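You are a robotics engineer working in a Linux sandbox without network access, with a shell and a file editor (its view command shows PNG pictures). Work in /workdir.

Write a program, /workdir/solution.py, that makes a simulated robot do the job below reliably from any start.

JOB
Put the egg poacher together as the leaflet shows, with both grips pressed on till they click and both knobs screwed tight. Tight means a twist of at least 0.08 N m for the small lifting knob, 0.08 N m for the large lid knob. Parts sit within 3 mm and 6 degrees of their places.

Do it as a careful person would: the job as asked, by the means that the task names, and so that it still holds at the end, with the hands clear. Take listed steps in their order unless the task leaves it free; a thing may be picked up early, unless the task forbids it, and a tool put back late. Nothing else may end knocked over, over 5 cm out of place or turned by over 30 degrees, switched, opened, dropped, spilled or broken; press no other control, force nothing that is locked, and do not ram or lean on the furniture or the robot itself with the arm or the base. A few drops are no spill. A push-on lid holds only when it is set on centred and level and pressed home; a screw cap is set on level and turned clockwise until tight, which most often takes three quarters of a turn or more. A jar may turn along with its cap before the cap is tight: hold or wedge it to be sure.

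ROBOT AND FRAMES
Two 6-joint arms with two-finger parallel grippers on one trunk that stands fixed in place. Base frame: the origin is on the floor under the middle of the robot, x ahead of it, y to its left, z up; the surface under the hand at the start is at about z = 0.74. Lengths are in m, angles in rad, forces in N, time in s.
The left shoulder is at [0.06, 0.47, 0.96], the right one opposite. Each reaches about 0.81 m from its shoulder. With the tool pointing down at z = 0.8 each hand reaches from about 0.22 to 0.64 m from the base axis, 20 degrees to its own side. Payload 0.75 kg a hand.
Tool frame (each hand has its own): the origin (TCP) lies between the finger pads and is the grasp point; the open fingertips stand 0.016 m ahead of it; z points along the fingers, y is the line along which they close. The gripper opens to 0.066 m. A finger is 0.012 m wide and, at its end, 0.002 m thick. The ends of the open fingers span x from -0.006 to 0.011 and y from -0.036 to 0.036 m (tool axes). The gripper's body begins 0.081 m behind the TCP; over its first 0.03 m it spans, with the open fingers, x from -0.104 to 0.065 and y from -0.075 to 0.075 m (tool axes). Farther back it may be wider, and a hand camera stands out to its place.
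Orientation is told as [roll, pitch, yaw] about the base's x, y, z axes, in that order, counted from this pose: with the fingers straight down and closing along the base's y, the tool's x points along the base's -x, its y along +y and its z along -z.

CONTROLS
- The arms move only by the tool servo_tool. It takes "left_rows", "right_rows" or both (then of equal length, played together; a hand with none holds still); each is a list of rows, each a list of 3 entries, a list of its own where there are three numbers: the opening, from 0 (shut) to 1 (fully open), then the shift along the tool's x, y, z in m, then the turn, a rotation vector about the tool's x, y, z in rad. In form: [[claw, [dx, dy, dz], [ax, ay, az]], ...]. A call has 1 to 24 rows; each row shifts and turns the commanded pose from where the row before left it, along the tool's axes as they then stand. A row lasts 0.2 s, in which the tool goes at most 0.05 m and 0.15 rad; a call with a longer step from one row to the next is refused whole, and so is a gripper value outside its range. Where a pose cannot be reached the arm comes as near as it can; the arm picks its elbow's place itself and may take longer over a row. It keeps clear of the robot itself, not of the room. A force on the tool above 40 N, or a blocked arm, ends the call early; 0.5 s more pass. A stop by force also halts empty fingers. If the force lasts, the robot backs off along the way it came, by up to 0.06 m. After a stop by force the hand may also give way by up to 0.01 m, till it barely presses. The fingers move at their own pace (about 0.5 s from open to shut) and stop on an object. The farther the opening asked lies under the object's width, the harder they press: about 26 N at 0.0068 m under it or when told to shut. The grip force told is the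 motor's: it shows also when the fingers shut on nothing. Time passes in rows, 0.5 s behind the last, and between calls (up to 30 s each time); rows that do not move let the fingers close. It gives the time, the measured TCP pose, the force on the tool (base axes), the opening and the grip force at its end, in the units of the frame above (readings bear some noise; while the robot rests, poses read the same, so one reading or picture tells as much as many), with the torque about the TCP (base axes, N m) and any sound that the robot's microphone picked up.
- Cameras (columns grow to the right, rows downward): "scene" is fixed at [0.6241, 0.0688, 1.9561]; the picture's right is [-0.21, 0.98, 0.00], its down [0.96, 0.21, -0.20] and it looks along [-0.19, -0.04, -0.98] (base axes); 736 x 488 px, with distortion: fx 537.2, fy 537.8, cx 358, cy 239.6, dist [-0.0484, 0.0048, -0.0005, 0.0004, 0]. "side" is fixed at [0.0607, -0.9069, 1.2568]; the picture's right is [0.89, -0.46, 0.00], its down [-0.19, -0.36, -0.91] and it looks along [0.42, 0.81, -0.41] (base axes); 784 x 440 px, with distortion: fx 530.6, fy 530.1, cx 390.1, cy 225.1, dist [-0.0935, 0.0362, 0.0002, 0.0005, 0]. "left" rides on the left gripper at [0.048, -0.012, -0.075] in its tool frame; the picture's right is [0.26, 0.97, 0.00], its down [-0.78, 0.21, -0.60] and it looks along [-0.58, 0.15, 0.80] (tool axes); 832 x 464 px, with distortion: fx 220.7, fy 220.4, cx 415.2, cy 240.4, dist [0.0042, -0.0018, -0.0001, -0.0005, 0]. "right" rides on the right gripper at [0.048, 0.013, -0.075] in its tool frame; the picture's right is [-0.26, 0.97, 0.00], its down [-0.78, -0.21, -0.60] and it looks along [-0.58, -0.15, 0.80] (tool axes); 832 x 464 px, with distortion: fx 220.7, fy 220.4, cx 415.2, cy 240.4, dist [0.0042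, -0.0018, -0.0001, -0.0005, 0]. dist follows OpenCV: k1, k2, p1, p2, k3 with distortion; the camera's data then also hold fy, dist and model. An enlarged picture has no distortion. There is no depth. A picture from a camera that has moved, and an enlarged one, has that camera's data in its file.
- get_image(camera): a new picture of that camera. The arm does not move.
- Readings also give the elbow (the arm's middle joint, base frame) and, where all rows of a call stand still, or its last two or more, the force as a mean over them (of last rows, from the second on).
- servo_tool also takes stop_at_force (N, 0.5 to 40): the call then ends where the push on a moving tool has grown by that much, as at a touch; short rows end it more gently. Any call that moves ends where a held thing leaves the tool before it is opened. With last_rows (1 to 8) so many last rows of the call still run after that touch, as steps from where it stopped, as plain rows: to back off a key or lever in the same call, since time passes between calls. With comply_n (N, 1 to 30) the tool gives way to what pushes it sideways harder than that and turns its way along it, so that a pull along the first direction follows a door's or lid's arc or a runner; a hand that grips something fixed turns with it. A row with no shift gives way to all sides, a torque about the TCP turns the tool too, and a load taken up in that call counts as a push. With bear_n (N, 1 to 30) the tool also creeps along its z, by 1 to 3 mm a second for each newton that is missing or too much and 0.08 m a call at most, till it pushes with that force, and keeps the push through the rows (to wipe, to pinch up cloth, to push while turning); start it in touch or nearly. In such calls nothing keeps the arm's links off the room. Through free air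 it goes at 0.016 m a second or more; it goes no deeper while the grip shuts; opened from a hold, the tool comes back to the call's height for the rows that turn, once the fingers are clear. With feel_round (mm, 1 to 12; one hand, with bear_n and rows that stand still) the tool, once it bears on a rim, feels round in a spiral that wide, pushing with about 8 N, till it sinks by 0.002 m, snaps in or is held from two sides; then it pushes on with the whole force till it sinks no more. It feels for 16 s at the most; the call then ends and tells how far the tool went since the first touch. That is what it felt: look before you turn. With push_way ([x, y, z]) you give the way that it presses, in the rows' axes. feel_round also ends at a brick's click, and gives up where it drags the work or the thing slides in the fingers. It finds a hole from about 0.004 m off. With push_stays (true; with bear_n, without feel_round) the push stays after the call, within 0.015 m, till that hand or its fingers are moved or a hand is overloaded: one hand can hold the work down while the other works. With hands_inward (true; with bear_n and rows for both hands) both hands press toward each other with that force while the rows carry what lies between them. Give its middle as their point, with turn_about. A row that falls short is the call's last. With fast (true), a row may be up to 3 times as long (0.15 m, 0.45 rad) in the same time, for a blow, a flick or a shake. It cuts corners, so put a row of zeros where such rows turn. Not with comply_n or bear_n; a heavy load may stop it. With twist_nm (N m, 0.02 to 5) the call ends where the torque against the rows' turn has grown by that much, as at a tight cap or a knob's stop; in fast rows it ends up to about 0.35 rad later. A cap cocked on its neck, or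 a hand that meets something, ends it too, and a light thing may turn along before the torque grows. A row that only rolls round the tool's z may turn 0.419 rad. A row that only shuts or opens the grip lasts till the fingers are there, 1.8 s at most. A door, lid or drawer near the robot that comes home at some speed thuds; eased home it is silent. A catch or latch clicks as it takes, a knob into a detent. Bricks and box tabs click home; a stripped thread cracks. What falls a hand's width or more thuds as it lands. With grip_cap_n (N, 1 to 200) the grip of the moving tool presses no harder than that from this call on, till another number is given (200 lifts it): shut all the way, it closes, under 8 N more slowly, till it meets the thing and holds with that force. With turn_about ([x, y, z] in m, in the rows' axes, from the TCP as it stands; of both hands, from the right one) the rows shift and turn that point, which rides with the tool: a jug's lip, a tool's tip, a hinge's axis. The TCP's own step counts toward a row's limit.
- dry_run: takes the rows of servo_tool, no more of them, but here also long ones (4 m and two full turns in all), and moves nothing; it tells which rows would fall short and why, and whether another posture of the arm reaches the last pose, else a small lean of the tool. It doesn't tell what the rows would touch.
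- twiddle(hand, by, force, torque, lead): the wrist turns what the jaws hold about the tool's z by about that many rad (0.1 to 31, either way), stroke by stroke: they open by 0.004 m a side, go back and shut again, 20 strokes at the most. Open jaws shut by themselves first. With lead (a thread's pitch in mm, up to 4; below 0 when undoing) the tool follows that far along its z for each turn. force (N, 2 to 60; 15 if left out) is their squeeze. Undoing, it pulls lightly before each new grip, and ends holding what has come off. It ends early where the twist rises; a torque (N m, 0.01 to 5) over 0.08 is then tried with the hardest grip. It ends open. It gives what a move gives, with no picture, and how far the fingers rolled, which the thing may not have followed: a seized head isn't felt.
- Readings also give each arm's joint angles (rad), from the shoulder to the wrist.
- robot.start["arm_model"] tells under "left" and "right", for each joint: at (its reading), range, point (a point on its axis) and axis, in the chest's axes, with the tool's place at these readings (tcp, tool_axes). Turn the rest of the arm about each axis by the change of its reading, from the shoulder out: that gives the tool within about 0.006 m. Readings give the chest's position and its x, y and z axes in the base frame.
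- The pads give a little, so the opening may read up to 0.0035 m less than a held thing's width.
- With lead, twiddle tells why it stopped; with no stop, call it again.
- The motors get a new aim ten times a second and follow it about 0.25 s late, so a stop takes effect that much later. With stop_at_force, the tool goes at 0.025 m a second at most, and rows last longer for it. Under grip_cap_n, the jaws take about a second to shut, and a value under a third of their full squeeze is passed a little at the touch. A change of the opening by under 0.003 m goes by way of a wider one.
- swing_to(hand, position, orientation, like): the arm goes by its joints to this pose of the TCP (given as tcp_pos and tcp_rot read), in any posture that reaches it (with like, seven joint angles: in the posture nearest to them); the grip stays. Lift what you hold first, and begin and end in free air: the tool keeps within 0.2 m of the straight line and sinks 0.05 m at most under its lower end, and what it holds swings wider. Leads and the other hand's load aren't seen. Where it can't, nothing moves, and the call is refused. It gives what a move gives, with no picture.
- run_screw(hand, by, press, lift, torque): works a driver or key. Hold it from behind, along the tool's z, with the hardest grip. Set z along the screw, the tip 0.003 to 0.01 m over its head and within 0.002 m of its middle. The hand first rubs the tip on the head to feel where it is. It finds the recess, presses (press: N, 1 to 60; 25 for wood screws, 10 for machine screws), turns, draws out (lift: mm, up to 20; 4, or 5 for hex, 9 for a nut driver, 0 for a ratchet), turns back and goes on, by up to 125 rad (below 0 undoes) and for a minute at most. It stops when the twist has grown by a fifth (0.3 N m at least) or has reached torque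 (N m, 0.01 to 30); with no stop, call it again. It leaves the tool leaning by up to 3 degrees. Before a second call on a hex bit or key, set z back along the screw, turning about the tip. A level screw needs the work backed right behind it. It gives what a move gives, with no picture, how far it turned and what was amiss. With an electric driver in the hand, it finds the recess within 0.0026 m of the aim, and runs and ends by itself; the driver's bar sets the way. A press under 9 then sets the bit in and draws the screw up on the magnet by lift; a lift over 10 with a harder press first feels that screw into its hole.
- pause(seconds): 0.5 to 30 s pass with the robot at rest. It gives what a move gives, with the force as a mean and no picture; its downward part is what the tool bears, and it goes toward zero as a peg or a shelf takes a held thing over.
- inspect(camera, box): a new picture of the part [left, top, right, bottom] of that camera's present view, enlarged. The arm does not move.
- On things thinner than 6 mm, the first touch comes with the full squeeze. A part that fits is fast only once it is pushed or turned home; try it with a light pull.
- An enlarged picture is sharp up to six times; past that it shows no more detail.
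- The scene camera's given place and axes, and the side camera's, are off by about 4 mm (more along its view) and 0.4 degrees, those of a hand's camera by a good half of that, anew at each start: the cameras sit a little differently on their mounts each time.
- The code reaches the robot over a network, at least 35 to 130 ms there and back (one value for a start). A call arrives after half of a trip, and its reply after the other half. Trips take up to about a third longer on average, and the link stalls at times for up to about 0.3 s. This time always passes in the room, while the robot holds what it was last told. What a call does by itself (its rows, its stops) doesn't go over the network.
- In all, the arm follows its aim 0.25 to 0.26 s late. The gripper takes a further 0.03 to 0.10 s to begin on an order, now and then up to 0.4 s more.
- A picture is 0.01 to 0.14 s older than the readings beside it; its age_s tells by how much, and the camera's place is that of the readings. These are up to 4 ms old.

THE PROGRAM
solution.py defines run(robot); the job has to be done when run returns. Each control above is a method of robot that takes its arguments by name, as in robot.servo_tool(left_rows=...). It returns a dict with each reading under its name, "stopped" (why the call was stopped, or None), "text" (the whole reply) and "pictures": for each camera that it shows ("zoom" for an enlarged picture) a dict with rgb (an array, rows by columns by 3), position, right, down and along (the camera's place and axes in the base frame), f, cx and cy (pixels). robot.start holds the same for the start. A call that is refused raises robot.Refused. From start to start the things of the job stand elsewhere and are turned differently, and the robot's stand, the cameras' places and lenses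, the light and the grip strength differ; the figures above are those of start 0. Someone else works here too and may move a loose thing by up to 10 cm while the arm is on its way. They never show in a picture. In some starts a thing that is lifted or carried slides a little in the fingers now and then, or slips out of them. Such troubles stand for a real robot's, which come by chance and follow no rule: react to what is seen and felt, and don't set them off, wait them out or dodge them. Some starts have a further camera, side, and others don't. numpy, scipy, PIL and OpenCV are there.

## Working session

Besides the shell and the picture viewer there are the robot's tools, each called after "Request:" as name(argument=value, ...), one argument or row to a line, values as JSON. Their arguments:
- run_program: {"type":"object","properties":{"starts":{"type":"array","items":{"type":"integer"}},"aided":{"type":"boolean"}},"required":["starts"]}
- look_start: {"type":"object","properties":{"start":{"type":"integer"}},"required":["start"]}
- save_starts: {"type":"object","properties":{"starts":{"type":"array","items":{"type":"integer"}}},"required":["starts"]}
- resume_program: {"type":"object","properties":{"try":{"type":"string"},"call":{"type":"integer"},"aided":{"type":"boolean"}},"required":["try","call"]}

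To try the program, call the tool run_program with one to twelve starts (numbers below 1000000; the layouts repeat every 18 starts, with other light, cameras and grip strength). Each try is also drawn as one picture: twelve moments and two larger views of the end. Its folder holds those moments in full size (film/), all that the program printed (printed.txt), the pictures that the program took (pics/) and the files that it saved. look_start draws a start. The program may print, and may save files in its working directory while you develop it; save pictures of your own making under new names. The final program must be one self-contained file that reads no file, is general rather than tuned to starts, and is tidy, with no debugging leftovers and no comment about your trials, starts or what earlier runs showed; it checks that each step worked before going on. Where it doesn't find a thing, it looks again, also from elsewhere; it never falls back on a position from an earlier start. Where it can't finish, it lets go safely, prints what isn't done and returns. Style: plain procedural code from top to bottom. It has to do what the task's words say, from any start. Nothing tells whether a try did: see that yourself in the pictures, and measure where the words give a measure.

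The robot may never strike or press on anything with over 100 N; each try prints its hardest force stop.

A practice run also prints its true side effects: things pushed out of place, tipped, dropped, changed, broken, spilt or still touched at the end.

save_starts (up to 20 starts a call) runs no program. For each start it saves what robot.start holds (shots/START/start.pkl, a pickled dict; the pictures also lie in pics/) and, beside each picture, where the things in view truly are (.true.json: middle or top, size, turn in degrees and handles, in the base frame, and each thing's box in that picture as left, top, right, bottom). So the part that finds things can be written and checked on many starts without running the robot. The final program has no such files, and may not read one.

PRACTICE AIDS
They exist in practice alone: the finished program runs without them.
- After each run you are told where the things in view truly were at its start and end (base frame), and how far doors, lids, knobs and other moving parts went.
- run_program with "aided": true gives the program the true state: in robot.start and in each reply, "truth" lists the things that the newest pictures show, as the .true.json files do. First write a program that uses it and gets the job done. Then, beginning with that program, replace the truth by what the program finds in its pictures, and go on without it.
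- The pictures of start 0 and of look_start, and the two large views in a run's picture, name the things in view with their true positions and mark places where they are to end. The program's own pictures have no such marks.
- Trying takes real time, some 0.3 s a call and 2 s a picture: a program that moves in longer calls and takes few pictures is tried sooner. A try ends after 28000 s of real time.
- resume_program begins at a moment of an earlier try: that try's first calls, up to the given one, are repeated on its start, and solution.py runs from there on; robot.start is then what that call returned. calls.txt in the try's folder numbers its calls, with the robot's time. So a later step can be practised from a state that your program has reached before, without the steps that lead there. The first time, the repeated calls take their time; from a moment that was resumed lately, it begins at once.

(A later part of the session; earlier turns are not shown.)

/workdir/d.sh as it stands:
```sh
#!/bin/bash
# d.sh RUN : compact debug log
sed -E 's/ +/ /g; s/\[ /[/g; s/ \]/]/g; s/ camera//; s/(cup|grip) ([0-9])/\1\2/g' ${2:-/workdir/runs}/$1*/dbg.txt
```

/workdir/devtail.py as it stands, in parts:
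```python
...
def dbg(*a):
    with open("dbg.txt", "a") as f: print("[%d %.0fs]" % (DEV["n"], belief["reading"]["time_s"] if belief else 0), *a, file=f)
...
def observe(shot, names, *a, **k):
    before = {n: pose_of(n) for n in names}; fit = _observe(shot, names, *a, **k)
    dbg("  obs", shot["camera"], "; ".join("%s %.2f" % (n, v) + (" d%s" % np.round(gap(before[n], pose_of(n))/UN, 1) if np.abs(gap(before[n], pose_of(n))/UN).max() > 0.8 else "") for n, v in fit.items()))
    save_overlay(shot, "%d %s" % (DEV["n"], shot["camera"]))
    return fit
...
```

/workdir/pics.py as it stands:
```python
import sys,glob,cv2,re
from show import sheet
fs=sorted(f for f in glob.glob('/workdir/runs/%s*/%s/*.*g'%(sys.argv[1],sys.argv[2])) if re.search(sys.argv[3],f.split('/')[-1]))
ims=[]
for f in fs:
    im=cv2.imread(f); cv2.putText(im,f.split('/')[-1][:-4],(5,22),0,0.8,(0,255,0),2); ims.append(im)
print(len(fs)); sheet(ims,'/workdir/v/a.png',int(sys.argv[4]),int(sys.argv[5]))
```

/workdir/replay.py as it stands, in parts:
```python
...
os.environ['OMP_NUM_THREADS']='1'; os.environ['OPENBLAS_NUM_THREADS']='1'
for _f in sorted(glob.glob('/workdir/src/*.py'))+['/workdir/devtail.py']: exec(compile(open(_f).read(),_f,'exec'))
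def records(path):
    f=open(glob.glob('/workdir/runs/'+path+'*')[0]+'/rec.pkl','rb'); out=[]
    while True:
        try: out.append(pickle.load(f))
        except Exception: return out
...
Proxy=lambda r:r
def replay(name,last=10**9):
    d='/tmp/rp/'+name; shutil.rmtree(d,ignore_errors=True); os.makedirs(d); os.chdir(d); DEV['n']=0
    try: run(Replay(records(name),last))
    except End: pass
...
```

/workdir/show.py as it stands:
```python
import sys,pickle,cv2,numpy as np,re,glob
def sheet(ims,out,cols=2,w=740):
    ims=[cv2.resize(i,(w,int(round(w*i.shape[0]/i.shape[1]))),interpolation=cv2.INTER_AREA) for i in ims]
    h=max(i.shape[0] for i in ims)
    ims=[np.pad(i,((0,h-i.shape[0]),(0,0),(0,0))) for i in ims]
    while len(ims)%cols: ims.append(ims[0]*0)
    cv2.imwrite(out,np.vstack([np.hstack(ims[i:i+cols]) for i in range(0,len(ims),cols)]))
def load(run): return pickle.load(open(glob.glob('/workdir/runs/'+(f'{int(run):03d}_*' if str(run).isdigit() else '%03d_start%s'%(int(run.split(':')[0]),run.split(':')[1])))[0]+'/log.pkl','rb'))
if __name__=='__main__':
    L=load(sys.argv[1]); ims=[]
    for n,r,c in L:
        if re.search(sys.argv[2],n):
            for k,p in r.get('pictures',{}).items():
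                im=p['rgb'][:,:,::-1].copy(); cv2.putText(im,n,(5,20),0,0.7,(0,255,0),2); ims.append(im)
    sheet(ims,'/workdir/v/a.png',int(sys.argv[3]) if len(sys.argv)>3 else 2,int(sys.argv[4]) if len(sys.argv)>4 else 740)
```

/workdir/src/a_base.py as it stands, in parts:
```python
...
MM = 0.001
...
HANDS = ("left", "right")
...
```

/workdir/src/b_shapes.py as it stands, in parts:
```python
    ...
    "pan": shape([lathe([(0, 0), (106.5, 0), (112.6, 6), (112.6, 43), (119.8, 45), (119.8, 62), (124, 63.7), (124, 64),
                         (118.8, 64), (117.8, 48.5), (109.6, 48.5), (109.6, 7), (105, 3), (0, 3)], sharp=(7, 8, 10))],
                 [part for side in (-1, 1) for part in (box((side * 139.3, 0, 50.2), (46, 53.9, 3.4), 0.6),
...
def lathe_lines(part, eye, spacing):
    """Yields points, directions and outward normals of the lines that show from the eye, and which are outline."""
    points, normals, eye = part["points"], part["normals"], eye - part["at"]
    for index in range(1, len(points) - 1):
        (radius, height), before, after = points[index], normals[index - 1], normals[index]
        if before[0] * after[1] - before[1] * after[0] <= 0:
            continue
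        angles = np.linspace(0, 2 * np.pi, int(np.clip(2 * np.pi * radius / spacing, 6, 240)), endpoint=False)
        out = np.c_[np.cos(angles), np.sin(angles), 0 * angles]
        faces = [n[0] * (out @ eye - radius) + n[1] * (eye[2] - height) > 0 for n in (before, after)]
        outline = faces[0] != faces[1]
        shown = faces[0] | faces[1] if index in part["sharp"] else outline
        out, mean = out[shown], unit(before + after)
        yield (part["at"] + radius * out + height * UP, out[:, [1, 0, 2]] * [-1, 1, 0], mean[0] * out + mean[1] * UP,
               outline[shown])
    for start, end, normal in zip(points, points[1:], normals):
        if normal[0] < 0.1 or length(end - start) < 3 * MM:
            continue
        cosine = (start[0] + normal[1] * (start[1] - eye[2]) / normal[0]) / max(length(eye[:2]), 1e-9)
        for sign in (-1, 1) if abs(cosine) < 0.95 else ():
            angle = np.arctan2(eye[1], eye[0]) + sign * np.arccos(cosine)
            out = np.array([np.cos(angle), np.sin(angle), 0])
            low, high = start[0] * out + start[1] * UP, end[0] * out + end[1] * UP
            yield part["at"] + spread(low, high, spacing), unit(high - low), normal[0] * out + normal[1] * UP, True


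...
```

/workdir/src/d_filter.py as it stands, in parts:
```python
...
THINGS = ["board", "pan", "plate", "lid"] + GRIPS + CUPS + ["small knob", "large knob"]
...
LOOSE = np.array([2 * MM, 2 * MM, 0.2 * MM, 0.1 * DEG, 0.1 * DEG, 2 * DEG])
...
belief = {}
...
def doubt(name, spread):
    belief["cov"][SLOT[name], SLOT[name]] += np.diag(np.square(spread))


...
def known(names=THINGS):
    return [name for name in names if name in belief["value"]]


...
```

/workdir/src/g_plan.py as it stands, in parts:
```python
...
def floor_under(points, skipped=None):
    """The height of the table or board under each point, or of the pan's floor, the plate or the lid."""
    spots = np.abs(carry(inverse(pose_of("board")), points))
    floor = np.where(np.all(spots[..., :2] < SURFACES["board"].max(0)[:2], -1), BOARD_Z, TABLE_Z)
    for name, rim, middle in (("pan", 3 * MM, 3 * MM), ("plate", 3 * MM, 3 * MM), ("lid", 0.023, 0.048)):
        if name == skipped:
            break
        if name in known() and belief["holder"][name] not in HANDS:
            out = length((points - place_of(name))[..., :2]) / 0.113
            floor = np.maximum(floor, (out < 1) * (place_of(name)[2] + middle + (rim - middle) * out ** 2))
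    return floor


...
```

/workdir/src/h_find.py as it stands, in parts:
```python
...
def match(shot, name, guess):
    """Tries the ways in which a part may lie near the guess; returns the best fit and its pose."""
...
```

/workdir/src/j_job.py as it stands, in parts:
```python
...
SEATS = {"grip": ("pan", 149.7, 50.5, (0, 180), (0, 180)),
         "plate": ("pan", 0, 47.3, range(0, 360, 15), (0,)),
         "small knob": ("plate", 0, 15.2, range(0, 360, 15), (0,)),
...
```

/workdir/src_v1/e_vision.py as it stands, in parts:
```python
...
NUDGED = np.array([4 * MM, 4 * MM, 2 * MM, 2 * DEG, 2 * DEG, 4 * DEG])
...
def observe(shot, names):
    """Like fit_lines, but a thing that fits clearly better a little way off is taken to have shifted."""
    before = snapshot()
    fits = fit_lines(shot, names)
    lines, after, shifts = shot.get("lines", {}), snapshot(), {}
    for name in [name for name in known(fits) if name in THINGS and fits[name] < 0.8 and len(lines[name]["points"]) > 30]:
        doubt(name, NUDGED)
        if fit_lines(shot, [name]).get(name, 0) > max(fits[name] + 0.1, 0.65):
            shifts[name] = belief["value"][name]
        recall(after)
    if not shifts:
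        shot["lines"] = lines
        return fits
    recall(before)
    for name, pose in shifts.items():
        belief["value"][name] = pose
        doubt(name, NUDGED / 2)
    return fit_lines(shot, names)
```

View /workdir/v/a.png

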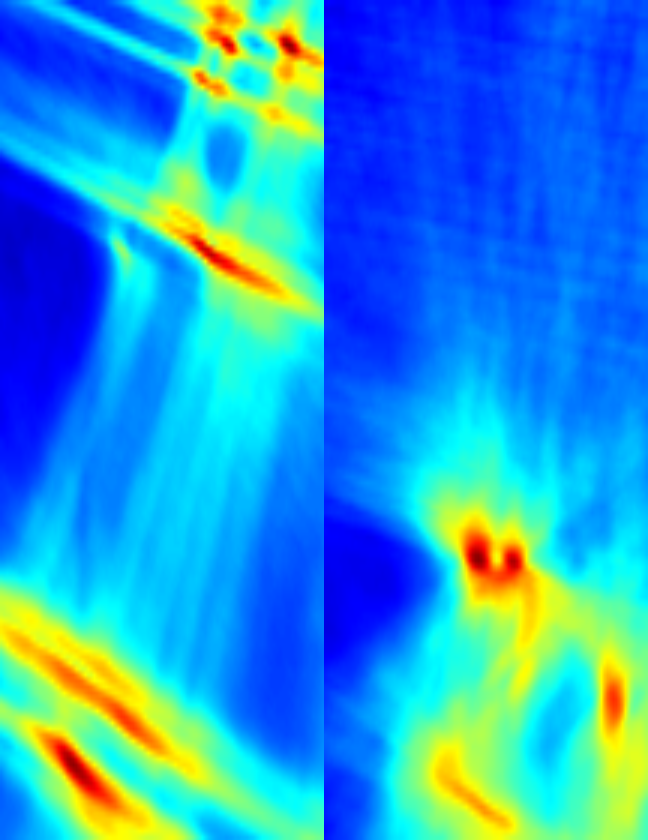

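```bash
cd /workdir && python3 - <<'EOF'
import re
def sub(f,a,b):
    s=open(f).read(); assert s.count(a)==1,(f,a,s.count(a)); open(f,'w').write(s.replace(a,b))
sub('src/b_shapes.py','''(118.8, 64), (117.8, 48.5), (109.6, 48.5), (109.6, 7), (105, 3), (0, 3)], sharp=(7, 8, 10))],''','''(119, 64), (117, 61), (117, 47), (110, 47), (110, 8), (106, 4), (0, 4)],
                        sharp=(7, 8, 10, 11, 13))],''')
sub('src/b_shapes.py','''        if before[0] * after[1] - before[1] * after[0] <= 0:''','''        if before[0] * after[1] - before[1] * after[0] <= 0 and index not in part["sharp"]:''')
sub('src/e_vision.py','''    for name in [name for name in known(fits) if name in THINGS and fits[name] < 0.8 and len(lines[name]["points"]) > 30]:
        doubt(name, NUDGED)
''','''    for name in fits:
        if name in HANDS or fits[name] > 0.75 or len(lines[name]["points"]) < 30 or lines[name]["share"] < 0.2:
            continue
        doubt(name, 2 * LOOSE if name == "pan" else NUDGED)
''')
sub('src/j_job.py','"pan", 0, 47.3','"pan", 0, 47.1')
sub('src/g_plan.py','("pan", 3 * MM, 3 * MM)','("pan", 4 * MM, 4 * MM)')
sub('devtail.py','''"%s %.2f" % (n, v) +''','''"%s %.2f/%d" % (n, v, 10*shot["lines"][n]["share"]) +''')
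open('ed.py','w').write('''def sub(f,a,b):
    import glob
    f=(glob.glob('/workdir/src/'+f+'*')+['/workdir/'+f])[0]
    s=open(f).read(); assert s.count(a)==1,(f,a,s.count(a)); open(f,'w').write(s.replace(a,b))
''')
EOF
python3 replay.py 013_start4 117; ./d.sh 013_start4 /tmp/rp | grep -E 'pan|MISS' | cut -c1-200
```

```text
                                     ^^^^^^^^^^^^^^^^^^^^^^^^^^^^^^^^^^^^^^^^^^^^^^^^^^
    u, s, vh = gufunc(a, signature=signature)
               ~~~~~~^^^^^^^^^^^^^^^^^^^^^^^^
    raise LinAlgError("SVD did not converge")
numpy.linalg.LinAlgError: SVD did not converge

[4 6s] find pan 0.98 (array([474., 74., 752.]), -90, 0)
[18 18s] obs left pan 0.70/5 d[-3.8 0.3 -0.1 -0. -0. 0.2]; plate 0.98/7 d[-3.7 1.4 0.1 0. 0. 0.]; cup1 0.92/8 d[-4.9 1.2 0. -0. -0. 0.2]; cup2 0.83/8 d[-4.7 0.6 -0. -0. 0. 0.3]; cup5 0.77/9 d[-4.3 -0.
[20 21s] obs left pan 0.92/2; plate 0.93/9; grip1 0.97/8 d[0.9 -1. 2.8 -1.4 -0.5 -0.]; cup1 0.93/8; cup2 0.97/6; left 0.98/5 d[-0.6 -0.6 -1.2 0. -0.1 -0.1]
```

```bash
cd /workdir && cat > h3.py <<'EOF'
_dm=doubtful_modes
def doubtful_modes(lines):
    try: return _dm(lines)
    except Exception:
        print('nan cov',np.isnan(belief['cov']).any(),{n:(np.isnan(l['across']).any(),np.isnan(l['slope']).any()) for n,l in lines.items()}); raise
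replay('013_start4',30)
EOF
python3 replay.py x h3.py | head -2
python3 - <<'EOF'
from ed import sub
sub('e_','''    shapes, sizes, modes = np.linalg.svd(np.concatenate([line["across"] @ line["slope"] @ root
                                                         for line in lines.values()]), full_matrices=False)
    sizes = sizes * np.percentile(np.abs(shapes), 97, axis=0)
    chosen = np.argsort(-sizes)[:np.clip(np.sum(sizes > 0.7), 1, 14)]
    return root @ modes[chosen].T, sizes[chosen]''','''    moves = np.concatenate([line["across"] @ (line["slope"] @ root) for line in lines.values()])
    modes = eigh(moves.T @ moves, driver="ev")[1]
    sizes = np.percentile(np.abs(moves @ modes), 97, axis=0) + 1e-9
    chosen = np.argsort(-sizes)[:np.clip(np.sum(sizes > 0.7), 1, 14)]
    return root @ modes[:, chosen], sizes[chosen]''')
sub('e_','np.linalg.eigh(belief["cov"])','eigh(belief["cov"], driver="ev")')
sub('a_','import block_diag','import block_diag, eigh')
EOF
time python3 replay.py 013_start4 117; ./d.sh 013_start4 /tmp/rp | grep -E 'pan|MISS' | cut -c1-200
```

```text
nan cov False {'pan': (np.False_, np.False_), 'plate': (np.False_, np.False_), 'cup 2': (np.False_, np.False_), 'cup 5': (np.False_, np.False_), 'cup 6': (np.False_, np.False_), 'large knob': (np.False_, np.False_), 'left': (np.False_, np.False_)}
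                                     ^^^^^^^^^^^^^^^^^^^^^^^^^^^^^^^^^^^^^^^^^^^^^^^^^^
[4 6s] find pan 0.97 (array([475., 74., 752.]), -90, 0)
[18 18s] obs left pan 0.70/5 d[-3.8 0.4 -0.1 -0. -0. 0.2]; plate 0.98/7 d[-3.7 1.6 0.1 0. 0. 0.]; cup1 0.94/8 d[-4.9 1.3 0. -0. -0. 0.1]; cup2 0.83/8 d[-4.7 0.7 -0. -0. 0. 0.3]; cup5 0.80/9 d[-4.2 0.1
[20 21s] obs left pan 0.92/2; plate 0.93/9; grip1 1.00/8 d[0.9 -1.1 3. -1.2 -0.1 0.1]; cup1 0.92/8; cup2 0.98/6; left 0.98/5 d[-0.6 -0.6 -1.2 -0. -0.1 -0.1]
[22 26s] obs left pan 0.79/6; plate 1.00/0 d[-0.9 -0.7 0. 0. 0. 0.1]; cup2 0.95/5 d[-0.6 -0.9 -0.1 -0. 0. 0.2]; cup5 0.79/4 d[-0.7 -0.5 0.1 0. 0. 1.1]; cup6 0.87/9; large knob 0.71/8; left 0.95/5 d[-1
[47 71s] obs left pan 0.83/4; plate 0.92/5; grip1 1.00/7 d[0.7 0.2 0.3 0.7 -1.1 -0.1]; cup5 0.88/8; left 0.79/5
[49 72s] obs left pan 0.79/3; plate 0.96/4; grip1 0.99/7; cup5 0.95/8; left 0.79/5
[55 79s] obs left pan 0.82/4; plate 0.94/4; grip1 0.91/10 d[-0.3 -0.6 -0. -1.5 0.4 0.3]; cup2 0.74/1; cup5 0.89/8; left 0.97/5
[55 79s] MISS grip1 [0.36 0.02 1.71 0.05] heard: snap
[77 122s] obs right pan 0.88/3; lid 0.86/2; grip2 0.98/7; cup6 0.89/6; right 0.81/5
[79 123s] obs right pan 0.87/4; lid 0.85/2; grip2 0.91/7; cup6 0.87/5; right 0.82/5
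[90 135s] obs right pan 0.86/4; lid 0.87/2; grip2 0.74/10 d[-0.2 0.3 -0.2 1.8 0.1 -0.2]; cup3 0.96/1; cup6 0.91/7; large knob 0.67/2; right 0.97/5
[90 135s] MISS grip2 [0.81 0.54 1.72 0.21] heard: snap
[101 156s] obs left pan 0.84/1; plate 0.92/4; grip1 1.00/0 d[0.4 0. 0.7 -0.5 -1.1 0.1]; small knob 0.79/10; left 0.98/4
[103 158s] obs left pan 0.80/1; plate 0.91/4; cup3 0.81/1; cup6 0.92/0; small knob 0.82/10; left 0.97/4
[116 172s] obs left pan 0.84/1 d[-1.3 0.6 0. 0. 0. -0.]; plate 0.86/5 d[0. -0.2 -0.6 -0.6 -0.2 1.7]; cup3 0.78/6; cup6 0.89/2; small knob 0.78/9; left 0.90/5
[116 172s] MISS plate [1.49 0.16 0.05 3.85] 
real	0m17.674s
user	0m17.559s
sys	0m0.100s
```

Request:
run_program(
  starts=[1,2,3,5,7,8,10,15],
)

```text
start 1: the program ran to its end; ended at 258 s after 235 calls; force stops 0; side effects: none; picture: runs/014_start1/film.png
truly, at the start (base frame, m): poaching pan middle [0.508, 0.005, 0.784], turned -90.0 degrees; cup plate middle [0.483, 0.431, 0.764], turned 87.0 degrees; poaching cup middle [0.298, 0.341, 0.776], turned 153.0 degrees; poaching cup middle [0.336, 0.222, 0.776], turned 90.0 degrees; poaching cup middle [0.336, 0.122, 0.776], turned 90.0 degrees; poaching cup middle [0.334, -0.108, 0.776], turned -90.0 degrees; poaching cup middle [0.333, -0.208, 0.776], turned -90.0 degrees; poaching cup middle [0.332, -0.308, 0.776], turned -90.0 degrees; poacher lid middle [0.538, -0.396, 0.787], turned -20.0 degrees; pan grip middle [0.31, 0.437, 0.763], turned 13.0 degrees; pan grip middle [0.272, -0.474, 0.751], turned -174.0 degrees; small lifting knob middle [0.316, 0.021, 0.765], turned 178.0 degrees; large lid knob middle [0.332, -0.029, 0.766], turned -90.0 degrees; long beech board middle [0.463, 0.006, 0.746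], turned -90.0 degrees
truly, at the end (base frame, m): poaching pan middle [0.522, 0.019, 0.784], turned -76.0 degrees; cup plate middle [0.483, 0.431, 0.764], turned 87.0 degrees; poaching cup middle [0.298, 0.341, 0.776], turned 153.0 degrees; poaching cup middle [0.336, 0.222, 0.776], turned 90.0 degrees; poaching cup middle [0.335, 0.122, 0.776], turned 90.0 degrees; poaching cup middle [0.334, -0.108, 0.776], turned -90.0 degrees; poaching cup middle [0.333, -0.208, 0.776], turned -90.0 degrees; poaching cup middle [0.332, -0.308, 0.776], turned -90.0 degrees; poacher lid middle [0.538, -0.396, 0.787], turned -20.0 degrees; pan grip middle [0.49, 0.166, 0.821], turned -77.0 degrees; pan grip middle [0.272, -0.474, 0.751], turned -174.0 degrees; small lifting knob middle [0.316, 0.021, 0.765], turned 178.0 degrees; large lid knob middle [0.332, -0.029, 0.766], turned -90.0 degrees
Trying again: the grip 1 lies otherwise than planned.
Trying again: the grip 1 lies otherwise than planned.
Trying again: the grip 1 is not where it was.
Trying again: the grip 1 did not click on.
Trying again: the grip 1 is not where it was.
Trying again: the grip 1 is not where it was.
Trying again: the grip 1 is not where it was.
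Stopped: the grip 1 is not where it was. Not done: pressing on the first grip, pressing on the second grip, laying in the cup plate, screwing on the lifting knob, setting in the cups, putting on the lid, screwing on the lid knob, centring the lid.

start 2: the program ran to its end; ended at 264 s after 252 calls; force stops 2, the hardest at 40 N; side effects: none; picture: runs/014_start2/film.png
truly, at the start (base frame, m): poaching pan middle [0.554, 0.006, 0.784], turned 82.0 degrees; cup plate middle [0.562, 0.35, 0.764], turned 94.0 degrees; poaching cup middle [0.319, 0.497, 0.764], turned -32.0 degrees; poaching cup middle [0.335, 0.214, 0.776], turned 92.0 degrees; poaching cup middle [0.338, 0.114, 0.776], turned 92.0 degrees; poaching cup middle [0.349, -0.071, 0.776], turned 165.0 degrees; poaching cup middle [0.347, -0.216, 0.776], turned -88.0 degrees; poaching cup middle [0.35, -0.316, 0.776], turned -88.0 degrees; poacher lid middle [0.581, -0.385, 0.786], turned 116.0 degrees; pan grip middle [0.391, 0.383, 0.763], turned 55.0 degrees; pan grip middle [0.327, -0.431, 0.763], turned -33.0 degrees; small lifting knob middle [0.344, 0.293, 0.765], turned 74.0 degrees; large lid knob middle [0.319, 0.029, 0.766], turned 58.0 degrees; long beech board middle [0.469, 0.002, 0.746], turned -88.0 degrees
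truly, at the end (base frame, m): poaching pan middle [0.551, -0.021, 0.784], turned 74.0 degrees; cup plate middle [0.562, 0.35, 0.764], turned 94.0 degrees; poaching cup middle [0.319, 0.497, 0.764], turned -32.0 degrees; poaching cup middle [0.335, 0.214, 0.776], turned 92.0 degrees; poaching cup middle [0.338, 0.114, 0.776], turned 92.0 degrees; poaching cup middle [0.349, -0.071, 0.776], turned 165.0 degrees; poaching cup middle [0.347, -0.216, 0.776], turned -88.0 degrees; poaching cup middle [0.35, -0.316, 0.776], turned -88.0 degrees; poacher lid middle [0.582, -0.385, 0.786], turned 116.0 degrees; pan grip middle [0.593, 0.123, 0.814], turned -106.0 degrees; pan grip middle [0.523, -0.169, 0.82], turned 73.0 degrees; small lifting knob middle [0.344, 0.293, 0.765], turned 74.0 degrees; large lid knob middle [0.319, 0.029, 0.766], turned 58.0 degrees
Trying again: stopped in row 5 (right hand): the force on the tool passed its limit at 40 N (the readings are from after the stop); the commanded pose is now the measured one.
Trying again: stopped in row 3 (right hand): the force on the tool passed its limit at 40 N (the readings are from after the stop); the commanded pose is now the measured one.
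Trying again: the grip 2 did not click on.
Trying again: the grip 2 did not click on.
Trying again: no hand can move the grip 2.
Trying again: no hand can move the grip 2.
Trying again: no hand can move the grip 2.
Stopped: no hand can move the grip 2. Not done: pressing on the second grip, laying in the cup plate, screwing on the lifting knob, setting in the cups, putting on the lid, screwing on the lid knob, centring the lid.

start 3: the program ran to its end; ended at 310 s after 292 calls; force stops 0; side effects: none; picture: runs/014_start3/film.png
truly, at the start (base frame, m): poaching pan middle [0.528, 0.062, 0.784], turned -93.0 degrees; cup plate middle [0.537, 0.404, 0.764], turned 104.0 degrees; poaching cup middle [0.342, 0.34, 0.776], turned 90.0 degrees; poaching cup middle [0.342, 0.24, 0.776], turned 90.0 degrees; poaching cup middle [0.342, 0.14, 0.776], turned 90.0 degrees; poaching cup middle [0.342, -0.09, 0.776], turned -90.0 degrees; poaching cup middle [0.342, -0.19, 0.776], turned -90.0 degrees; poaching cup middle [0.358, -0.294, 0.776], turned 153.0 degrees; poacher lid middle [0.587, -0.364, 0.785], turned -104.0 degrees; pan grip middle [0.346, 0.53, 0.751], turned -75.0 degrees; pan grip middle [0.355, -0.48, 0.751], turned 140.0 degrees; small lifting knob middle [0.34, 0.061, 0.765], turned -90.0 degrees; large lid knob middle [0.51, -0.157, 0.766], turned 93.0 degrees; long beech board middle [0.47, 0.025, 0.746], turned -90.0 degrees
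truly, at the end (base frame, m): poaching pan middle [0.528, 0.062, 0.784], turned -93.0 degrees; cup plate middle [0.526, 0.062, 0.811], turned 11.0 degrees; poaching cup middle [0.342, 0.34, 0.776], turned 90.0 degrees; poaching cup middle [0.342, 0.24, 0.776], turned 90.0 degrees; poaching cup middle [0.342, 0.14, 0.776], turned 90.0 degrees; poaching cup middle [0.342, -0.09, 0.776], turned -90.0 degrees; poaching cup middle [0.342, -0.19, 0.776], turned -90.0 degrees; poaching cup middle [0.358, -0.294, 0.776], turned 153.0 degrees; poacher lid middle [0.587, -0.364, 0.785], turned -104.0 degrees; pan grip middle [0.535, 0.212, 0.814], turned -93.0 degrees; pan grip middle [0.52, -0.088, 0.814], turned -93.0 degrees; small lifting knob middle [0.503, 0.092, 0.815], turned 169.0 degrees; large lid knob middle [0.51, -0.157, 0.766], turned 93.0 degrees
Trying again: the small knob is not on its stud.
Trying again: the small knob is not where it was.
Trying again: cannot see the small knob.
Trying again: the small knob is not where it was.
Trying again: the small knob is not where it was.
Trying again: the small knob is not where it was.
Trying again: the small knob is not where it was.
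Stopped: the small knob is not where it was. Not done: screwing on the lifting knob, setting in the cups, putting on the lid, screwing on the lid knob, centring the lid.

start 5: the program ran to its end; ended at 551 s after 548 calls; force stops 0; side effects: none; picture: runs/014_start5/film.png
truly, at the start (base frame, m): poaching pan middle [0.565, 0.075, 0.784], turned -90.0 degrees; cup plate middle [0.595, 0.424, 0.764], turned 87.0 degrees; poaching cup middle [0.378, 0.458, 0.776], turned 151.0 degrees; poaching cup middle [0.378, 0.292, 0.776], turned 56.0 degrees; poaching cup middle [0.353, 0.148, 0.776], turned -88.0 degrees; poaching cup middle [0.392, -0.04, 0.776], turned -90.0 degrees; poaching cup middle [0.382, -0.25, 0.776], turned -17.0 degrees; poaching cup middle [0.355, -0.401, 0.764], turned 0.0 degrees; poacher lid middle [0.614, -0.295, 0.787], turned 173.0 degrees; pan grip middle [0.427, 0.563, 0.751], turned 7.0 degrees; pan grip middle [0.42, -0.167, 0.763], turned 112.0 degrees; small lifting knob middle [0.329, 0.08, 0.753], turned -102.0 degrees; large lid knob middle [0.39, 0.039, 0.766], turned -90.0 degrees; long beech board middle [0.52, 0.075, 0.746], turned -90.0 degrees
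truly, at the end (base frame, m): poaching pan middle [0.564, 0.075, 0.784], turned -90.0 degrees; cup plate middle [0.564, 0.075, 0.811], turned 75.0 degrees; poaching cup middle [0.378, 0.458, 0.776], turned 151.0 degrees; poaching cup middle [0.378, 0.292, 0.776], turned 56.0 degrees; poaching cup middle [0.353, 0.148, 0.776], turned -88.0 degrees; poaching cup middle [0.392, -0.04, 0.776], turned -90.0 degrees; poaching cup middle [0.382, -0.25, 0.776], turned -17.0 degrees; poaching cup middle [0.355, -0.401, 0.764], turned 0.0 degrees; poacher lid middle [0.614, -0.295, 0.787], turned 173.0 degrees; pan grip middle [0.564, 0.225, 0.814], turned -90.0 degrees; pan grip middle [0.565, -0.075, 0.814], turned 90.0 degrees; small lifting knob middle [0.53, 0.082, 0.815], turned 42.0 degrees; large lid knob middle [0.39, 0.039, 0.766], turned -90.0 degrees
Trying again: the grip 2 lies otherwise than planned.
Trying again: the grip 2 lies otherwise than planned.
Trying again: the grip 2 lies otherwise than planned.
Trying again: the grip 2 lies otherwise than planned.
Trying again: the grip 2 lies otherwise than planned.
Trying again: the grip 2 lies otherwise than planned.
Trying again: the small knob is not on its stud.
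Trying again: cannot see the small knob.
Trying again: cannot see the small knob.
Trying again: cannot see the small knob.
Trying again: cannot see the small knob.
Trying again: cannot see the small knob.
Trying again: cannot see the small knob.
Stopped: the small knob is not where it was. Not done: screwing on the lifting knob, setting in the cups, putting on the lid, screwing on the lid knob, centring the lid.

start 7: the program ran to its end; ended at 523 s after 562 calls; force stops 0; side effects: none; picture: runs/014_start7/film.png
truly, at the start (base frame, m): poaching pan middle [0.529, 0.025, 0.784], turned -88.0 degrees; cup plate middle [0.522, 0.34, 0.764], turned -88.0 degrees; poaching cup middle [0.319, 0.507, 0.764], turned 106.0 degrees; poaching cup middle [0.349, 0.235, 0.776], turned 92.0 degrees; poaching cup middle [0.324, 0.097, 0.776], turned -17.0 degrees; poaching cup middle [0.359, -0.095, 0.776], turned -88.0 degrees; poaching cup middle [0.397, -0.19, 0.776], turned 177.0 degrees; poaching cup middle [0.372, -0.319, 0.776], turned 85.0 degrees; poacher lid middle [0.568, -0.4, 0.786], turned 92.0 degrees; pan grip middle [0.329, 0.389, 0.763], turned 43.0 degrees; pan grip middle [0.364, -0.452, 0.759], turned 152.0 degrees; small lifting knob middle [0.47, -0.182, 0.765], turned 49.0 degrees; large lid knob middle [0.329, -0.013, 0.766], turned 113.0 degrees; long beech board middle [0.484, 0.024, 0.746], turned -88.0 degrees
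truly, at the end (base frame, m): poaching pan middle [0.528, 0.025, 0.784], turned -88.0 degrees; cup plate middle [0.527, 0.039, 0.824], turned -159.0 degrees; poaching cup middle [0.319, 0.507, 0.764], turned 106.0 degrees; poaching cup middle [0.35, 0.235, 0.776], turned 92.0 degrees; poaching cup middle [0.324, 0.097, 0.776], turned -17.0 degrees; poaching cup middle [0.359, -0.095, 0.776], turned -88.0 degrees; poaching cup middle [0.397, -0.19, 0.776], turned 177.0 degrees; poaching cup middle [0.372, -0.319, 0.776], turned 85.0 degrees; poacher lid middle [0.568, -0.4, 0.786], turned 92.0 degrees; pan grip middle [0.522, 0.175, 0.814], turned -88.0 degrees; pan grip middle [0.534, -0.125, 0.814], turned -87.0 degrees; small lifting knob middle [0.47, -0.182, 0.765], turned 49.0 degrees; large lid knob middle [0.329, -0.013, 0.766], turned 113.0 degrees
Trying again: the grip 1 lies otherwise than planned.
Trying again: the grip 1 lies otherwise than planned.
Trying again: the grip 1 lies otherwise than planned.
Trying again: the grip 1 lies otherwise than planned.
Trying again: the grip 1 is not where it was.
Trying again: the grip 1 lies otherwise than planned.
Trying again: the grip 1 lies otherwise than planned.
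Trying again: stopped in row 17 (left hand): the held thing left the tool; the commanded pose is now the measured one.
Trying again: cannot see the plate.
Trying again: cannot see the plate.
Trying again: cannot see the plate.
Trying again: cannot see the plate.
Trying again: cannot see the plate.
Trying again: cannot see the plate.
Stopped: cannot see the plate. Not done: laying in the cup plate, screwing on the lifting knob, setting in the cups, putting on the lid, screwing on the lid knob, centring the lid.

start 8: the program ran to its end; ended at 189 s after 201 calls; force stops 0; side effects: poacher grip0 is still touched; picture: runs/014_start8/film.png
truly, at the start (base frame, m): poaching pan middle [0.524, 0.062, 0.784], turned -90.0 degrees; cup plate middle [0.599, 0.44, 0.764], turned 86.0 degrees; poaching cup middle [0.351, 0.377, 0.776], turned 90.0 degrees; poaching cup middle [0.337, 0.276, 0.776], turned 106.0 degrees; poaching cup middle [0.351, 0.177, 0.776], turned 90.0 degrees; poaching cup middle [0.351, -0.053, 0.776], turned -90.0 degrees; poaching cup middle [0.351, -0.153, 0.776], turned -90.0 degrees; poaching cup middle [0.351, -0.253, 0.776], turned -90.0 degrees; poacher lid middle [0.529, -0.309, 0.787], turned -1.0 degrees; pan grip middle [0.377, 0.487, 0.763], turned 178.0 degrees; pan grip middle [0.314, -0.406, 0.759], turned 131.0 degrees; small lifting knob middle [0.278, -0.066, 0.753], turned 89.0 degrees; large lid knob middle [0.312, 0.042, 0.766], turned 43.0 degrees; long beech board middle [0.479, 0.062, 0.746], turned -90.0 degrees
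truly, at the end (base frame, m): poaching pan middle [0.543, 0.062, 0.784], turned -76.0 degrees; cup plate middle [0.599, 0.44, 0.764], turned 86.0 degrees; poaching cup middle [0.351, 0.377, 0.776], turned 90.0 degrees; poaching cup middle [0.337, 0.276, 0.776], turned 106.0 degrees; poaching cup middle [0.351, 0.177, 0.776], turned 90.0 degrees; poaching cup middle [0.351, -0.053, 0.776], turned -90.0 degrees; poaching cup middle [0.351, -0.153, 0.776], turned -90.0 degrees; poaching cup middle [0.351, -0.253, 0.776], turned -90.0 degrees; poacher lid middle [0.529, -0.309, 0.787], turned -1.0 degrees; pan grip middle [0.205, 0.296, 1.014], turned -123.0 degrees; pan grip middle [0.578, -0.084, 0.814], turned -76.0 degrees; small lifting knob middle [0.278, -0.066, 0.753], turned 89.0 degrees; large lid knob middle [0.312, 0.042, 0.766], turned 43.0 degrees
Trying again: the grip 2 did not click on.
Trying again: no hand can move the grip 2.
Trying again: no hand can move the grip 2.
Trying again: no hand can move the grip 2.
Trying again: no hand can move the grip 2.
Trying again: no hand can move the grip 2.
Trying again: no hand can move the grip 2.
Stopped: no hand can move the grip 2. Not done: pressing on the second grip, laying in the cup plate, screwing on the lifting knob, setting in the cups, putting on the lid, screwing on the lid knob, centring the lid.

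start 10: the program ran to its end; ended at 232 s after 216 calls; force stops 0; side effects: none; picture: runs/014_start10/film.png
truly, at the start (base frame, m): poaching pan middle [0.522, 0.021, 0.784], turned -92.0 degrees; cup plate middle [0.587, 0.421, 0.764], turned -50.0 degrees; poaching cup middle [0.36, 0.342, 0.776], turned 88.0 degrees; poaching cup middle [0.357, 0.242, 0.776], turned 88.0 degrees; poaching cup middle [0.329, 0.15, 0.776], turned 18.0 degrees; poaching cup middle [0.345, -0.088, 0.776], turned -92.0 degrees; poaching cup middle [0.341, -0.188, 0.776], turned -92.0 degrees; poaching cup middle [0.338, -0.288, 0.776], turned -92.0 degrees; poacher lid middle [0.511, -0.297, 0.787], turned -92.0 degrees; pan grip middle [0.376, 0.486, 0.761], turned 157.0 degrees; pan grip middle [0.338, -0.378, 0.763], turned -92.0 degrees; small lifting knob middle [0.323, 0.052, 0.765], turned -26.0 degrees; large lid knob middle [0.346, -0.009, 0.766], turned -92.0 degrees; long beech board middle [0.477, 0.023, 0.746], turned -92.0 degrees
truly, at the end (base frame, m): poaching pan middle [0.522, 0.01, 0.784], turned -94.0 degrees; cup plate middle [0.587, 0.421, 0.764], turned -50.0 degrees; poaching cup middle [0.361, 0.342, 0.776], turned 88.0 degrees; poaching cup middle [0.357, 0.242, 0.776], turned 88.0 degrees; poaching cup middle [0.329, 0.15, 0.776], turned 18.0 degrees; poaching cup middle [0.345, -0.088, 0.776], turned -92.0 degrees; poaching cup middle [0.342, -0.188, 0.776], turned -92.0 degrees; poaching cup middle [0.338, -0.288, 0.776], turned -92.0 degrees; poacher lid middle [0.511, -0.297, 0.787], turned -92.0 degrees; pan grip middle [0.376, 0.486, 0.761], turned 157.0 degrees; pan grip middle [0.512, -0.14, 0.814],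 turned 86.0 degrees; small lifting knob middle [0.323, 0.052, 0.765], turned -26.0 degrees; large lid knob middle [0.346, -0.009, 0.766], turned -92.0 degrees
Trying again: the grip 1 did not click on.
Trying again: no hand can move the grip 1.
Trying again: the grip 1 is not where it was.
Trying again: the grip 1 is not where it was.
Trying again: the grip 1 is not where it was.
Trying again: the grip 1 is not where it was.
Trying again: the grip 1 is not where it was.
Stopped: the grip 1 is not where it was. Not done: pressing on the first grip, pressing on the second grip, laying in the cup plate, screwing on the lifting knob, setting in the cups, putting on the lid, screwing on the lid knob, centring the lid.

start 15: the program ran to its end; ended at 1055 s after 815 calls; force stops 0; side effects: none; picture: runs/014_start15/film.png
truly, at the start (base frame, m): poaching pan middle [0.565, 0.025, 0.784], turned -90.0 degrees; cup plate middle [0.592, 0.437, 0.764], turned -178.0 degrees; poaching cup middle [0.392, 0.304, 0.776], turned -61.0 degrees; poaching cup middle [0.519, 0.26, 0.776], turned -98.0 degrees; poaching cup middle [0.358, 0.177, 0.776], turned 126.0 degrees; poaching cup middle [0.392, -0.09, 0.776], turned -90.0 degrees; poaching cup middle [0.371, -0.197, 0.776], turned -30.0 degrees; poaching cup middle [0.392, -0.29, 0.776], turned -90.0 degrees; poacher lid middle [0.605, -0.347, 0.787], turned -101.0 degrees; pan grip middle [0.356, 0.497, 0.753], turned -59.0 degrees; pan grip middle [0.373, -0.447, 0.758], turned -60.0 degrees; small lifting knob middle [0.618, 0.225, 0.765], turned -92.0 degrees; large lid knob middle [0.354, -0.005, 0.766], turned 14.0 degrees; long beech board middle [0.52, 0.025, 0.746], turned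 -90.0 degrees
truly, at the end (base frame, m): poaching pan middle [0.562, 0.019, 0.784], turned -89.0 degrees; cup plate middle [0.563, 0.018, 0.811], turned 30.0 degrees; poaching cup middle [0.6, 0.084, 0.799], turned 60.0 degrees; poaching cup middle [0.523, 0.083, 0.799], turned 122.0 degrees; poaching cup middle [0.638, 0.018, 0.799], turned -2.0 degrees; poaching cup middle [0.525, -0.049, 0.799], turned -119.0 degrees; poaching cup middle [0.487, 0.018, 0.799], turned -177.0 degrees; poaching cup middle [0.6, -0.046, 0.799], turned -61.0 degrees; poacher lid middle [0.562, 0.019, 0.844], turned -10.0 degrees; pan grip middle [0.56, 0.169, 0.814], turned -90.0 degrees; pan grip middle [0.564, -0.131, 0.814], turned 91.0 degrees; small lifting knob middle [0.563, 0.018, 0.827], turned -152.0 degrees; large lid knob middle [0.555, 0.022, 0.888], turned -15.0 degrees
Trying again: the lid does not lie flat in the pan.
Trying again: the fingers missed the lid.
Trying again: the lid lies otherwise than planned.
Trying again: the lid does not lie flat in the pan.
Trying again: the large knob is not on its stud.
Trying again: cannot see the large knob.
Trying again: cannot see the large knob.
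Trying again: cannot see the large knob.
Trying again: cannot see the large knob.
Trying again: cannot see the large knob.
Trying again: cannot see the large knob.
Stopped: cannot see the large knob. Not done: screwing on the lid knob, centring the lid.
```

```bash
cd /workdir; sed -n '1~6p' /tmp/mem.txt; ./d.sh 014_start1 | sed -n '/STEP fit_grip/,$p' | sed -E 's/; (cup[0-9]|plate|lid|small knob|large knob) [^;]*//g' | cut -c1-200 | head -70
```

```text
15:43:57 334 1 0.40
15:46:57 1156 33 1.13
15:49:57 867 21 1.32
15:52:57 687 13 0.36
15:55:57 480 6 0.28
15:58:58 461 5 0.19
16:01:58 462 5 0.11
16:04:58 461 5 0.22
16:07:58 339 1 0.03
[30 46s] STEP fit_grip grip1
[30 46s] CHECKPOINT fit_gripgrip1 call 30
[30 46s] VIEW grip1 left cost 0.2 [0.24 0.37 0.84]
[32 48s] obs left plate 0.90/4; grip1 0.69/10; left 0.90/5
[32 48s] match grip1 0.71 [0.47 2.2 22.07 16.43 -82.99 -0.03]
[33 48s] VIEW grip1 left cost 0.9 [0.35 0.42 0.87]
[35 54s] obs left plate 0.93/0; grip1 0.71/10; left 0.89/5
[35 54s] match grip1 0.87 [-7.54 -2.33 11.83 -107.65 -35.53 -139.75]
[36 54s] FACES [([-1.0, -0.2, 0.0], 0.26), ([0.0, 0.0, 1.0], 0.03), ([-0.3, 0.0, 1.0], 0.07), ([0.9, 0.3, 0.2], 0.82)]
[36 54s] REST grip1 left cost 1.1 [418.99 155.26 761.98] -90.00000000000001
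[38 60s] obs left plate 0.84/5; grip1 0.75/10 d[-2.1 0.6 0.3 0.3 3.2 -6.]; left 0.96/5
[38 60s] match grip1 0.83 [2.54 -2.19 -6.5 -168.33 -38.7 -24.89]
[38 60s] MISHAP the grip1 lies otherwise than planned
[57 69s] find grip1 0.98 (array([316., 437., 750.]), 14, 1)
[57 69s] VIEW grip1 left cost 0.3 [0.25 0.37 0.84]
[60 78s] obs left plate 0.90/4; grip1 0.72/10 d[-0.2 -0.8 1.7 -0.8 0.9 -0.]; left 0.93/5
[60 78s] match grip1 0.73 [-0.31 -0.09 0.09 -0.37 1.32 -0.01]
[61 78s] VIEW grip1 left cost 0.9 [0.35 0.42 0.87]
[63 84s] obs left plate 0.95/0; grip1 0.73/10 d[0.1 -0.5 0.4 -0.1 -0.8 -0.5]; left 0.86/5
[63 84s] match grip1 0.85 [-8.21 -2.25 11.74 -109.92 -33.79 -138.45]
[64 84s] FACES [([-1.0, -0.2, 0.0], 0.22), ([0.0, -0.0, 1.0], 0.03), ([-0.2, 0.0, 1.0], 0.08), ([0.9, 0.3, 0.2], 0.83)]
[64 84s] REST grip1 left cost 1.0 [419.08 155.08 761.98] -90.00000000000001
[66 91s] obs left plate 0.86/5; grip1 0.76/10 d[-1.1 -2.1 0.2 0.5 3.3 -5.1]; left 0.93/5
[66 91s] match grip1 0.85 [-11.4 -1.89 -15.93 -18.5 95.5 -0.62]
[66 91s] MISHAP the grip1 lies otherwise than planned
[84 99s] VIEW grip1 left cost 1.0 [0.35 0.43 0.87]
[87 108s] obs left plate 0.92/1; grip1 0.76/10 d[0.2 0. -0.1 -0.2 0. -0.9]; left 0.84/5
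[87 108s] match grip1 0.85 [-4.98 0.75 19.3 -24.49 88.08 0.92]
[88 108s] VIEW grip1 left cost 0.4 [0.26 0.43 0.85]
[91 116s] obs left plate 0.89/9; grip1 0.36/10; left 0.95/5
[91 116s] match grip1 0.68 [3.96 -1.02 -20.13 24.45 -81.05 -0.16]
[91 116s] MISHAP the grip1 is not where it was
[110 124s] find grip1 0.97 (array([316., 437., 749.]), 13, 2)
[110 124s] VIEW grip1 left cost 0.3 [0.25 0.37 0.84]
[113 133s] obs left plate 0.90/3; grip1 0.73/10 d[-0.2 -0.6 2.3 0.4 0.2 0.3]; left 0.92/5
[113 133s] match grip1 0.72 [-0.1 -0.04 0.03 -0.08 0.46 0.04]
[114 133s] VIEW grip1 left cost 0.9 [0.35 0.42 0.87]
[116 139s] obs left plate 0.95/0; grip1 0.78/10 d[0.2 -0.1 0.1 0.1 -1.9 -0.]; left 0.86/5
[116 139s] match grip1 0.83 [-6.09 -0.29 16.8 118.17 33.99 131.04]
[117 139s] FACES [([-1.0, -0.2, 0.0], 0.17), ([0.0, 0.0, 1.0], 0.04), ([1.0, 0.2, 0.0], 0.33), ([-0.0, 0.0, 1.0], 0.07)]
[117 139s] PLAN grip1 left cost 0.2 pitch -15
[119 145s] obs left plate 0.96/4; grip1 0.91/10; left 0.96/5
[121 146s] obs left plate 0.87/4; grip1 0.98/10; left 0.89/5
[129 154s] obs left plate 0.90/4; grip1 0.94/8 d[-0.4 -0.4 -0.3 -0.9 0.6 0.1]; left 0.86/5
[129 154s] inhand [-1.21 -0.38 0.02 1.33 -0.39 0.07] 0.025
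[131 159s] obs left pan 0.83/4; grip1 0.95/8 d[0.2 -0.4 0.3 -1.7 -0.8 0.3]; left 0.70/5
[133 161s] obs left pan 0.82/4; grip1 0.98/8; left 0.70/5
[138 166s] z16 d [-0.7 0.4 15. 0.1 0.1 0.] F [1.6, -1.1, -2.7] [-0.02, -0.06, 0.01] w 0.025
[142 170s] z7 d [2.7 -2.6 13. -0.6 -0.7 -0.1] F [2.5, -2.0, 13.4] [0.01, 0.21, 0.02] w 0.025
[143 172s] push5 d [2.9 -1.4 12.4 -0.5 -0.7 -0.] F [-1.4, 1.2, 25.6] [-0.02, 0.04, -0.01] w 0.025
[144 173s] push9 d [3.9 5.5 7.1 0.1 -0. 0.6] F [-0.2, 2.0, 26.9] [0.01, -0.05, 0.01] w 0.0254
[145 175s] push13 d [-1.3 23.8 -15.9 2.2 2.3 2.1] F [3.2, 5.3, 18.9] [-0.05, -0.17, 0.08] w 0.0252
[146 178s] push17 d [-5.7 27.6 -21.9 2.5 3.7 2.9] F [-0.3, 5.8, 13.0] [0.0, -0.09, 0.18] w 0.0252
[147 181s] push21 d [-6.5 28.5 -24.5 2.8 4.2 2.8] F [1.7, 4.6, 14.5] [-0.03, 0.08, 0.1] w 0.0252
[150 183s] obs left pan 0.04/2; grip1 0.01/8; left 0.82/5
[150 183s] MISS grip1 [29.35 -24.26 5.08 2.8] 
[150 183s] MISHAP the grip1 did not click on
[168 192s] VIEW grip1 left cost 0.2 [0.5 0.24 0.87]
[171 201s] obs left pan 0.68/5 d[13.8 13.7 0.1 0. 0.1 8.6]; grip1 0.09/10; left 0.97/5
[171 201s] match grip1 0.51 [7.95 -5.18 13.22 -3.69 -3.02 -78.24]
[171 201s] MISHAP the grip1 is not where it was
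[189 210s] VIEW grip1 left cost 0.2 [0.5 0.24 0.87]
[192 219s] obs left pan 0.67/6; grip1 0.10/10; left 0.97/5
[192 219s] match grip1 0.37 [18.48 -12.49 10.96 -53.72 -91.78 84.92]
[192 219s] MISHAP the grip1 is not where it was
[210 228s] VIEW grip1 left cost 0.2 [0.5 0.24 0.87]
[213 236s] obs left pan 0.66/5; grip1 0.10/10; left 0.96/5
[213 236s] match grip1 0.40 [20.38 -11.89 10.96 -53.72 -91.78 84.92]
[213 236s] MISHAP the grip1 is not where it was
[231 245s] VIEW grip1 left cost 0.2 [0.5 0.24 0.87]
```

```bash
cd /workdir && python3 pics.py 014_start1/ ov '032|035|131|133' 2 832
```

```text
0Traceback (most recent call last):
  File "/workdir/pics.py", line 7, in <module>
    print(len(fs)); sheet(ims,'/workdir/v/a.png',int(sys.argv[4]),int(sys.argv[5]))
                    ~~~~~^^^^^^^^^^^^^^^^^^^^^^^^^^^^^^^^^^^^^^^^^^^^^^^^^^^^^^^^^^
  File "/workdir/show.py", line 4, in sheet
    h=max(i.shape[0] for i in ims)
ValueError: max() iterable argument is empty
```

View /workdir/v/a.png

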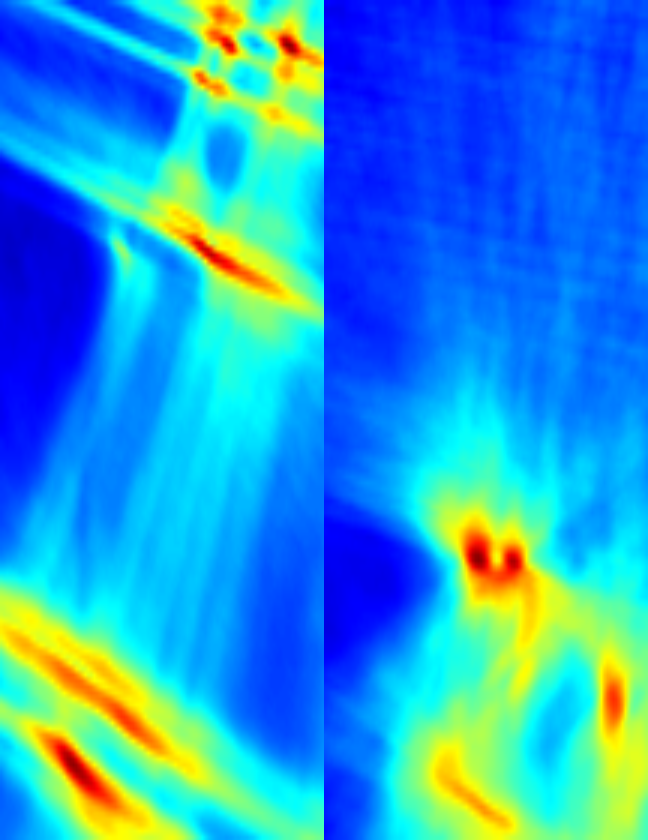

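```bash
cd /workdir && sed -i "s#'/workdir/runs/%s\*/%s/#'/workdir/runs/%s/%s/#; s#(sys.argv\[1\],sys.argv\[2\])#(sys.argv[1].replace(':','_start'),sys.argv[2])#" pics.py && cat > d.sh <<'EOF'
#!/bin/bash
# d.sh 014:1 [dir]: compact debug log;  K=regex keeps only those things in obs lines
sed -E 's/ +/ /g; s/\[ /[/g; s/ \]/]/g; s/ camera//; s/(cup|grip) ([0-9])/\1\2/g; s/small knob/sk/g; s/large knob/lk/g; s/-0\.([] ])/0\1/g; s/([0-9])\.([] ])/\1\2/g' ${2:-/workdir/runs}/${1/:/_start}/dbg.txt | grep -v CHECKPOINT | python3 -c "
import sys,re,os
K=os.environ.get('K','.')
for l in sys.stdin:
    m=re.match(r'(.* obs \w+ )(.*)',l)
    if m: l=m[1]+'; '.join(p for p in m[2].split('; ') if re.match(K,p))
    print(l.rstrip()[:240])
" 2>/dev/null
EOF
sed -i "s#path+'\*')\[0\]#path)[0]#; s#^def replay(name,last=10\*\*9):#def replay(name,last=10**9):\n    name=name.replace(':','_start')#" replay.py; python3 pics.py 014:1 ov '032|035|131|133' 2 832
```

```text
4
```

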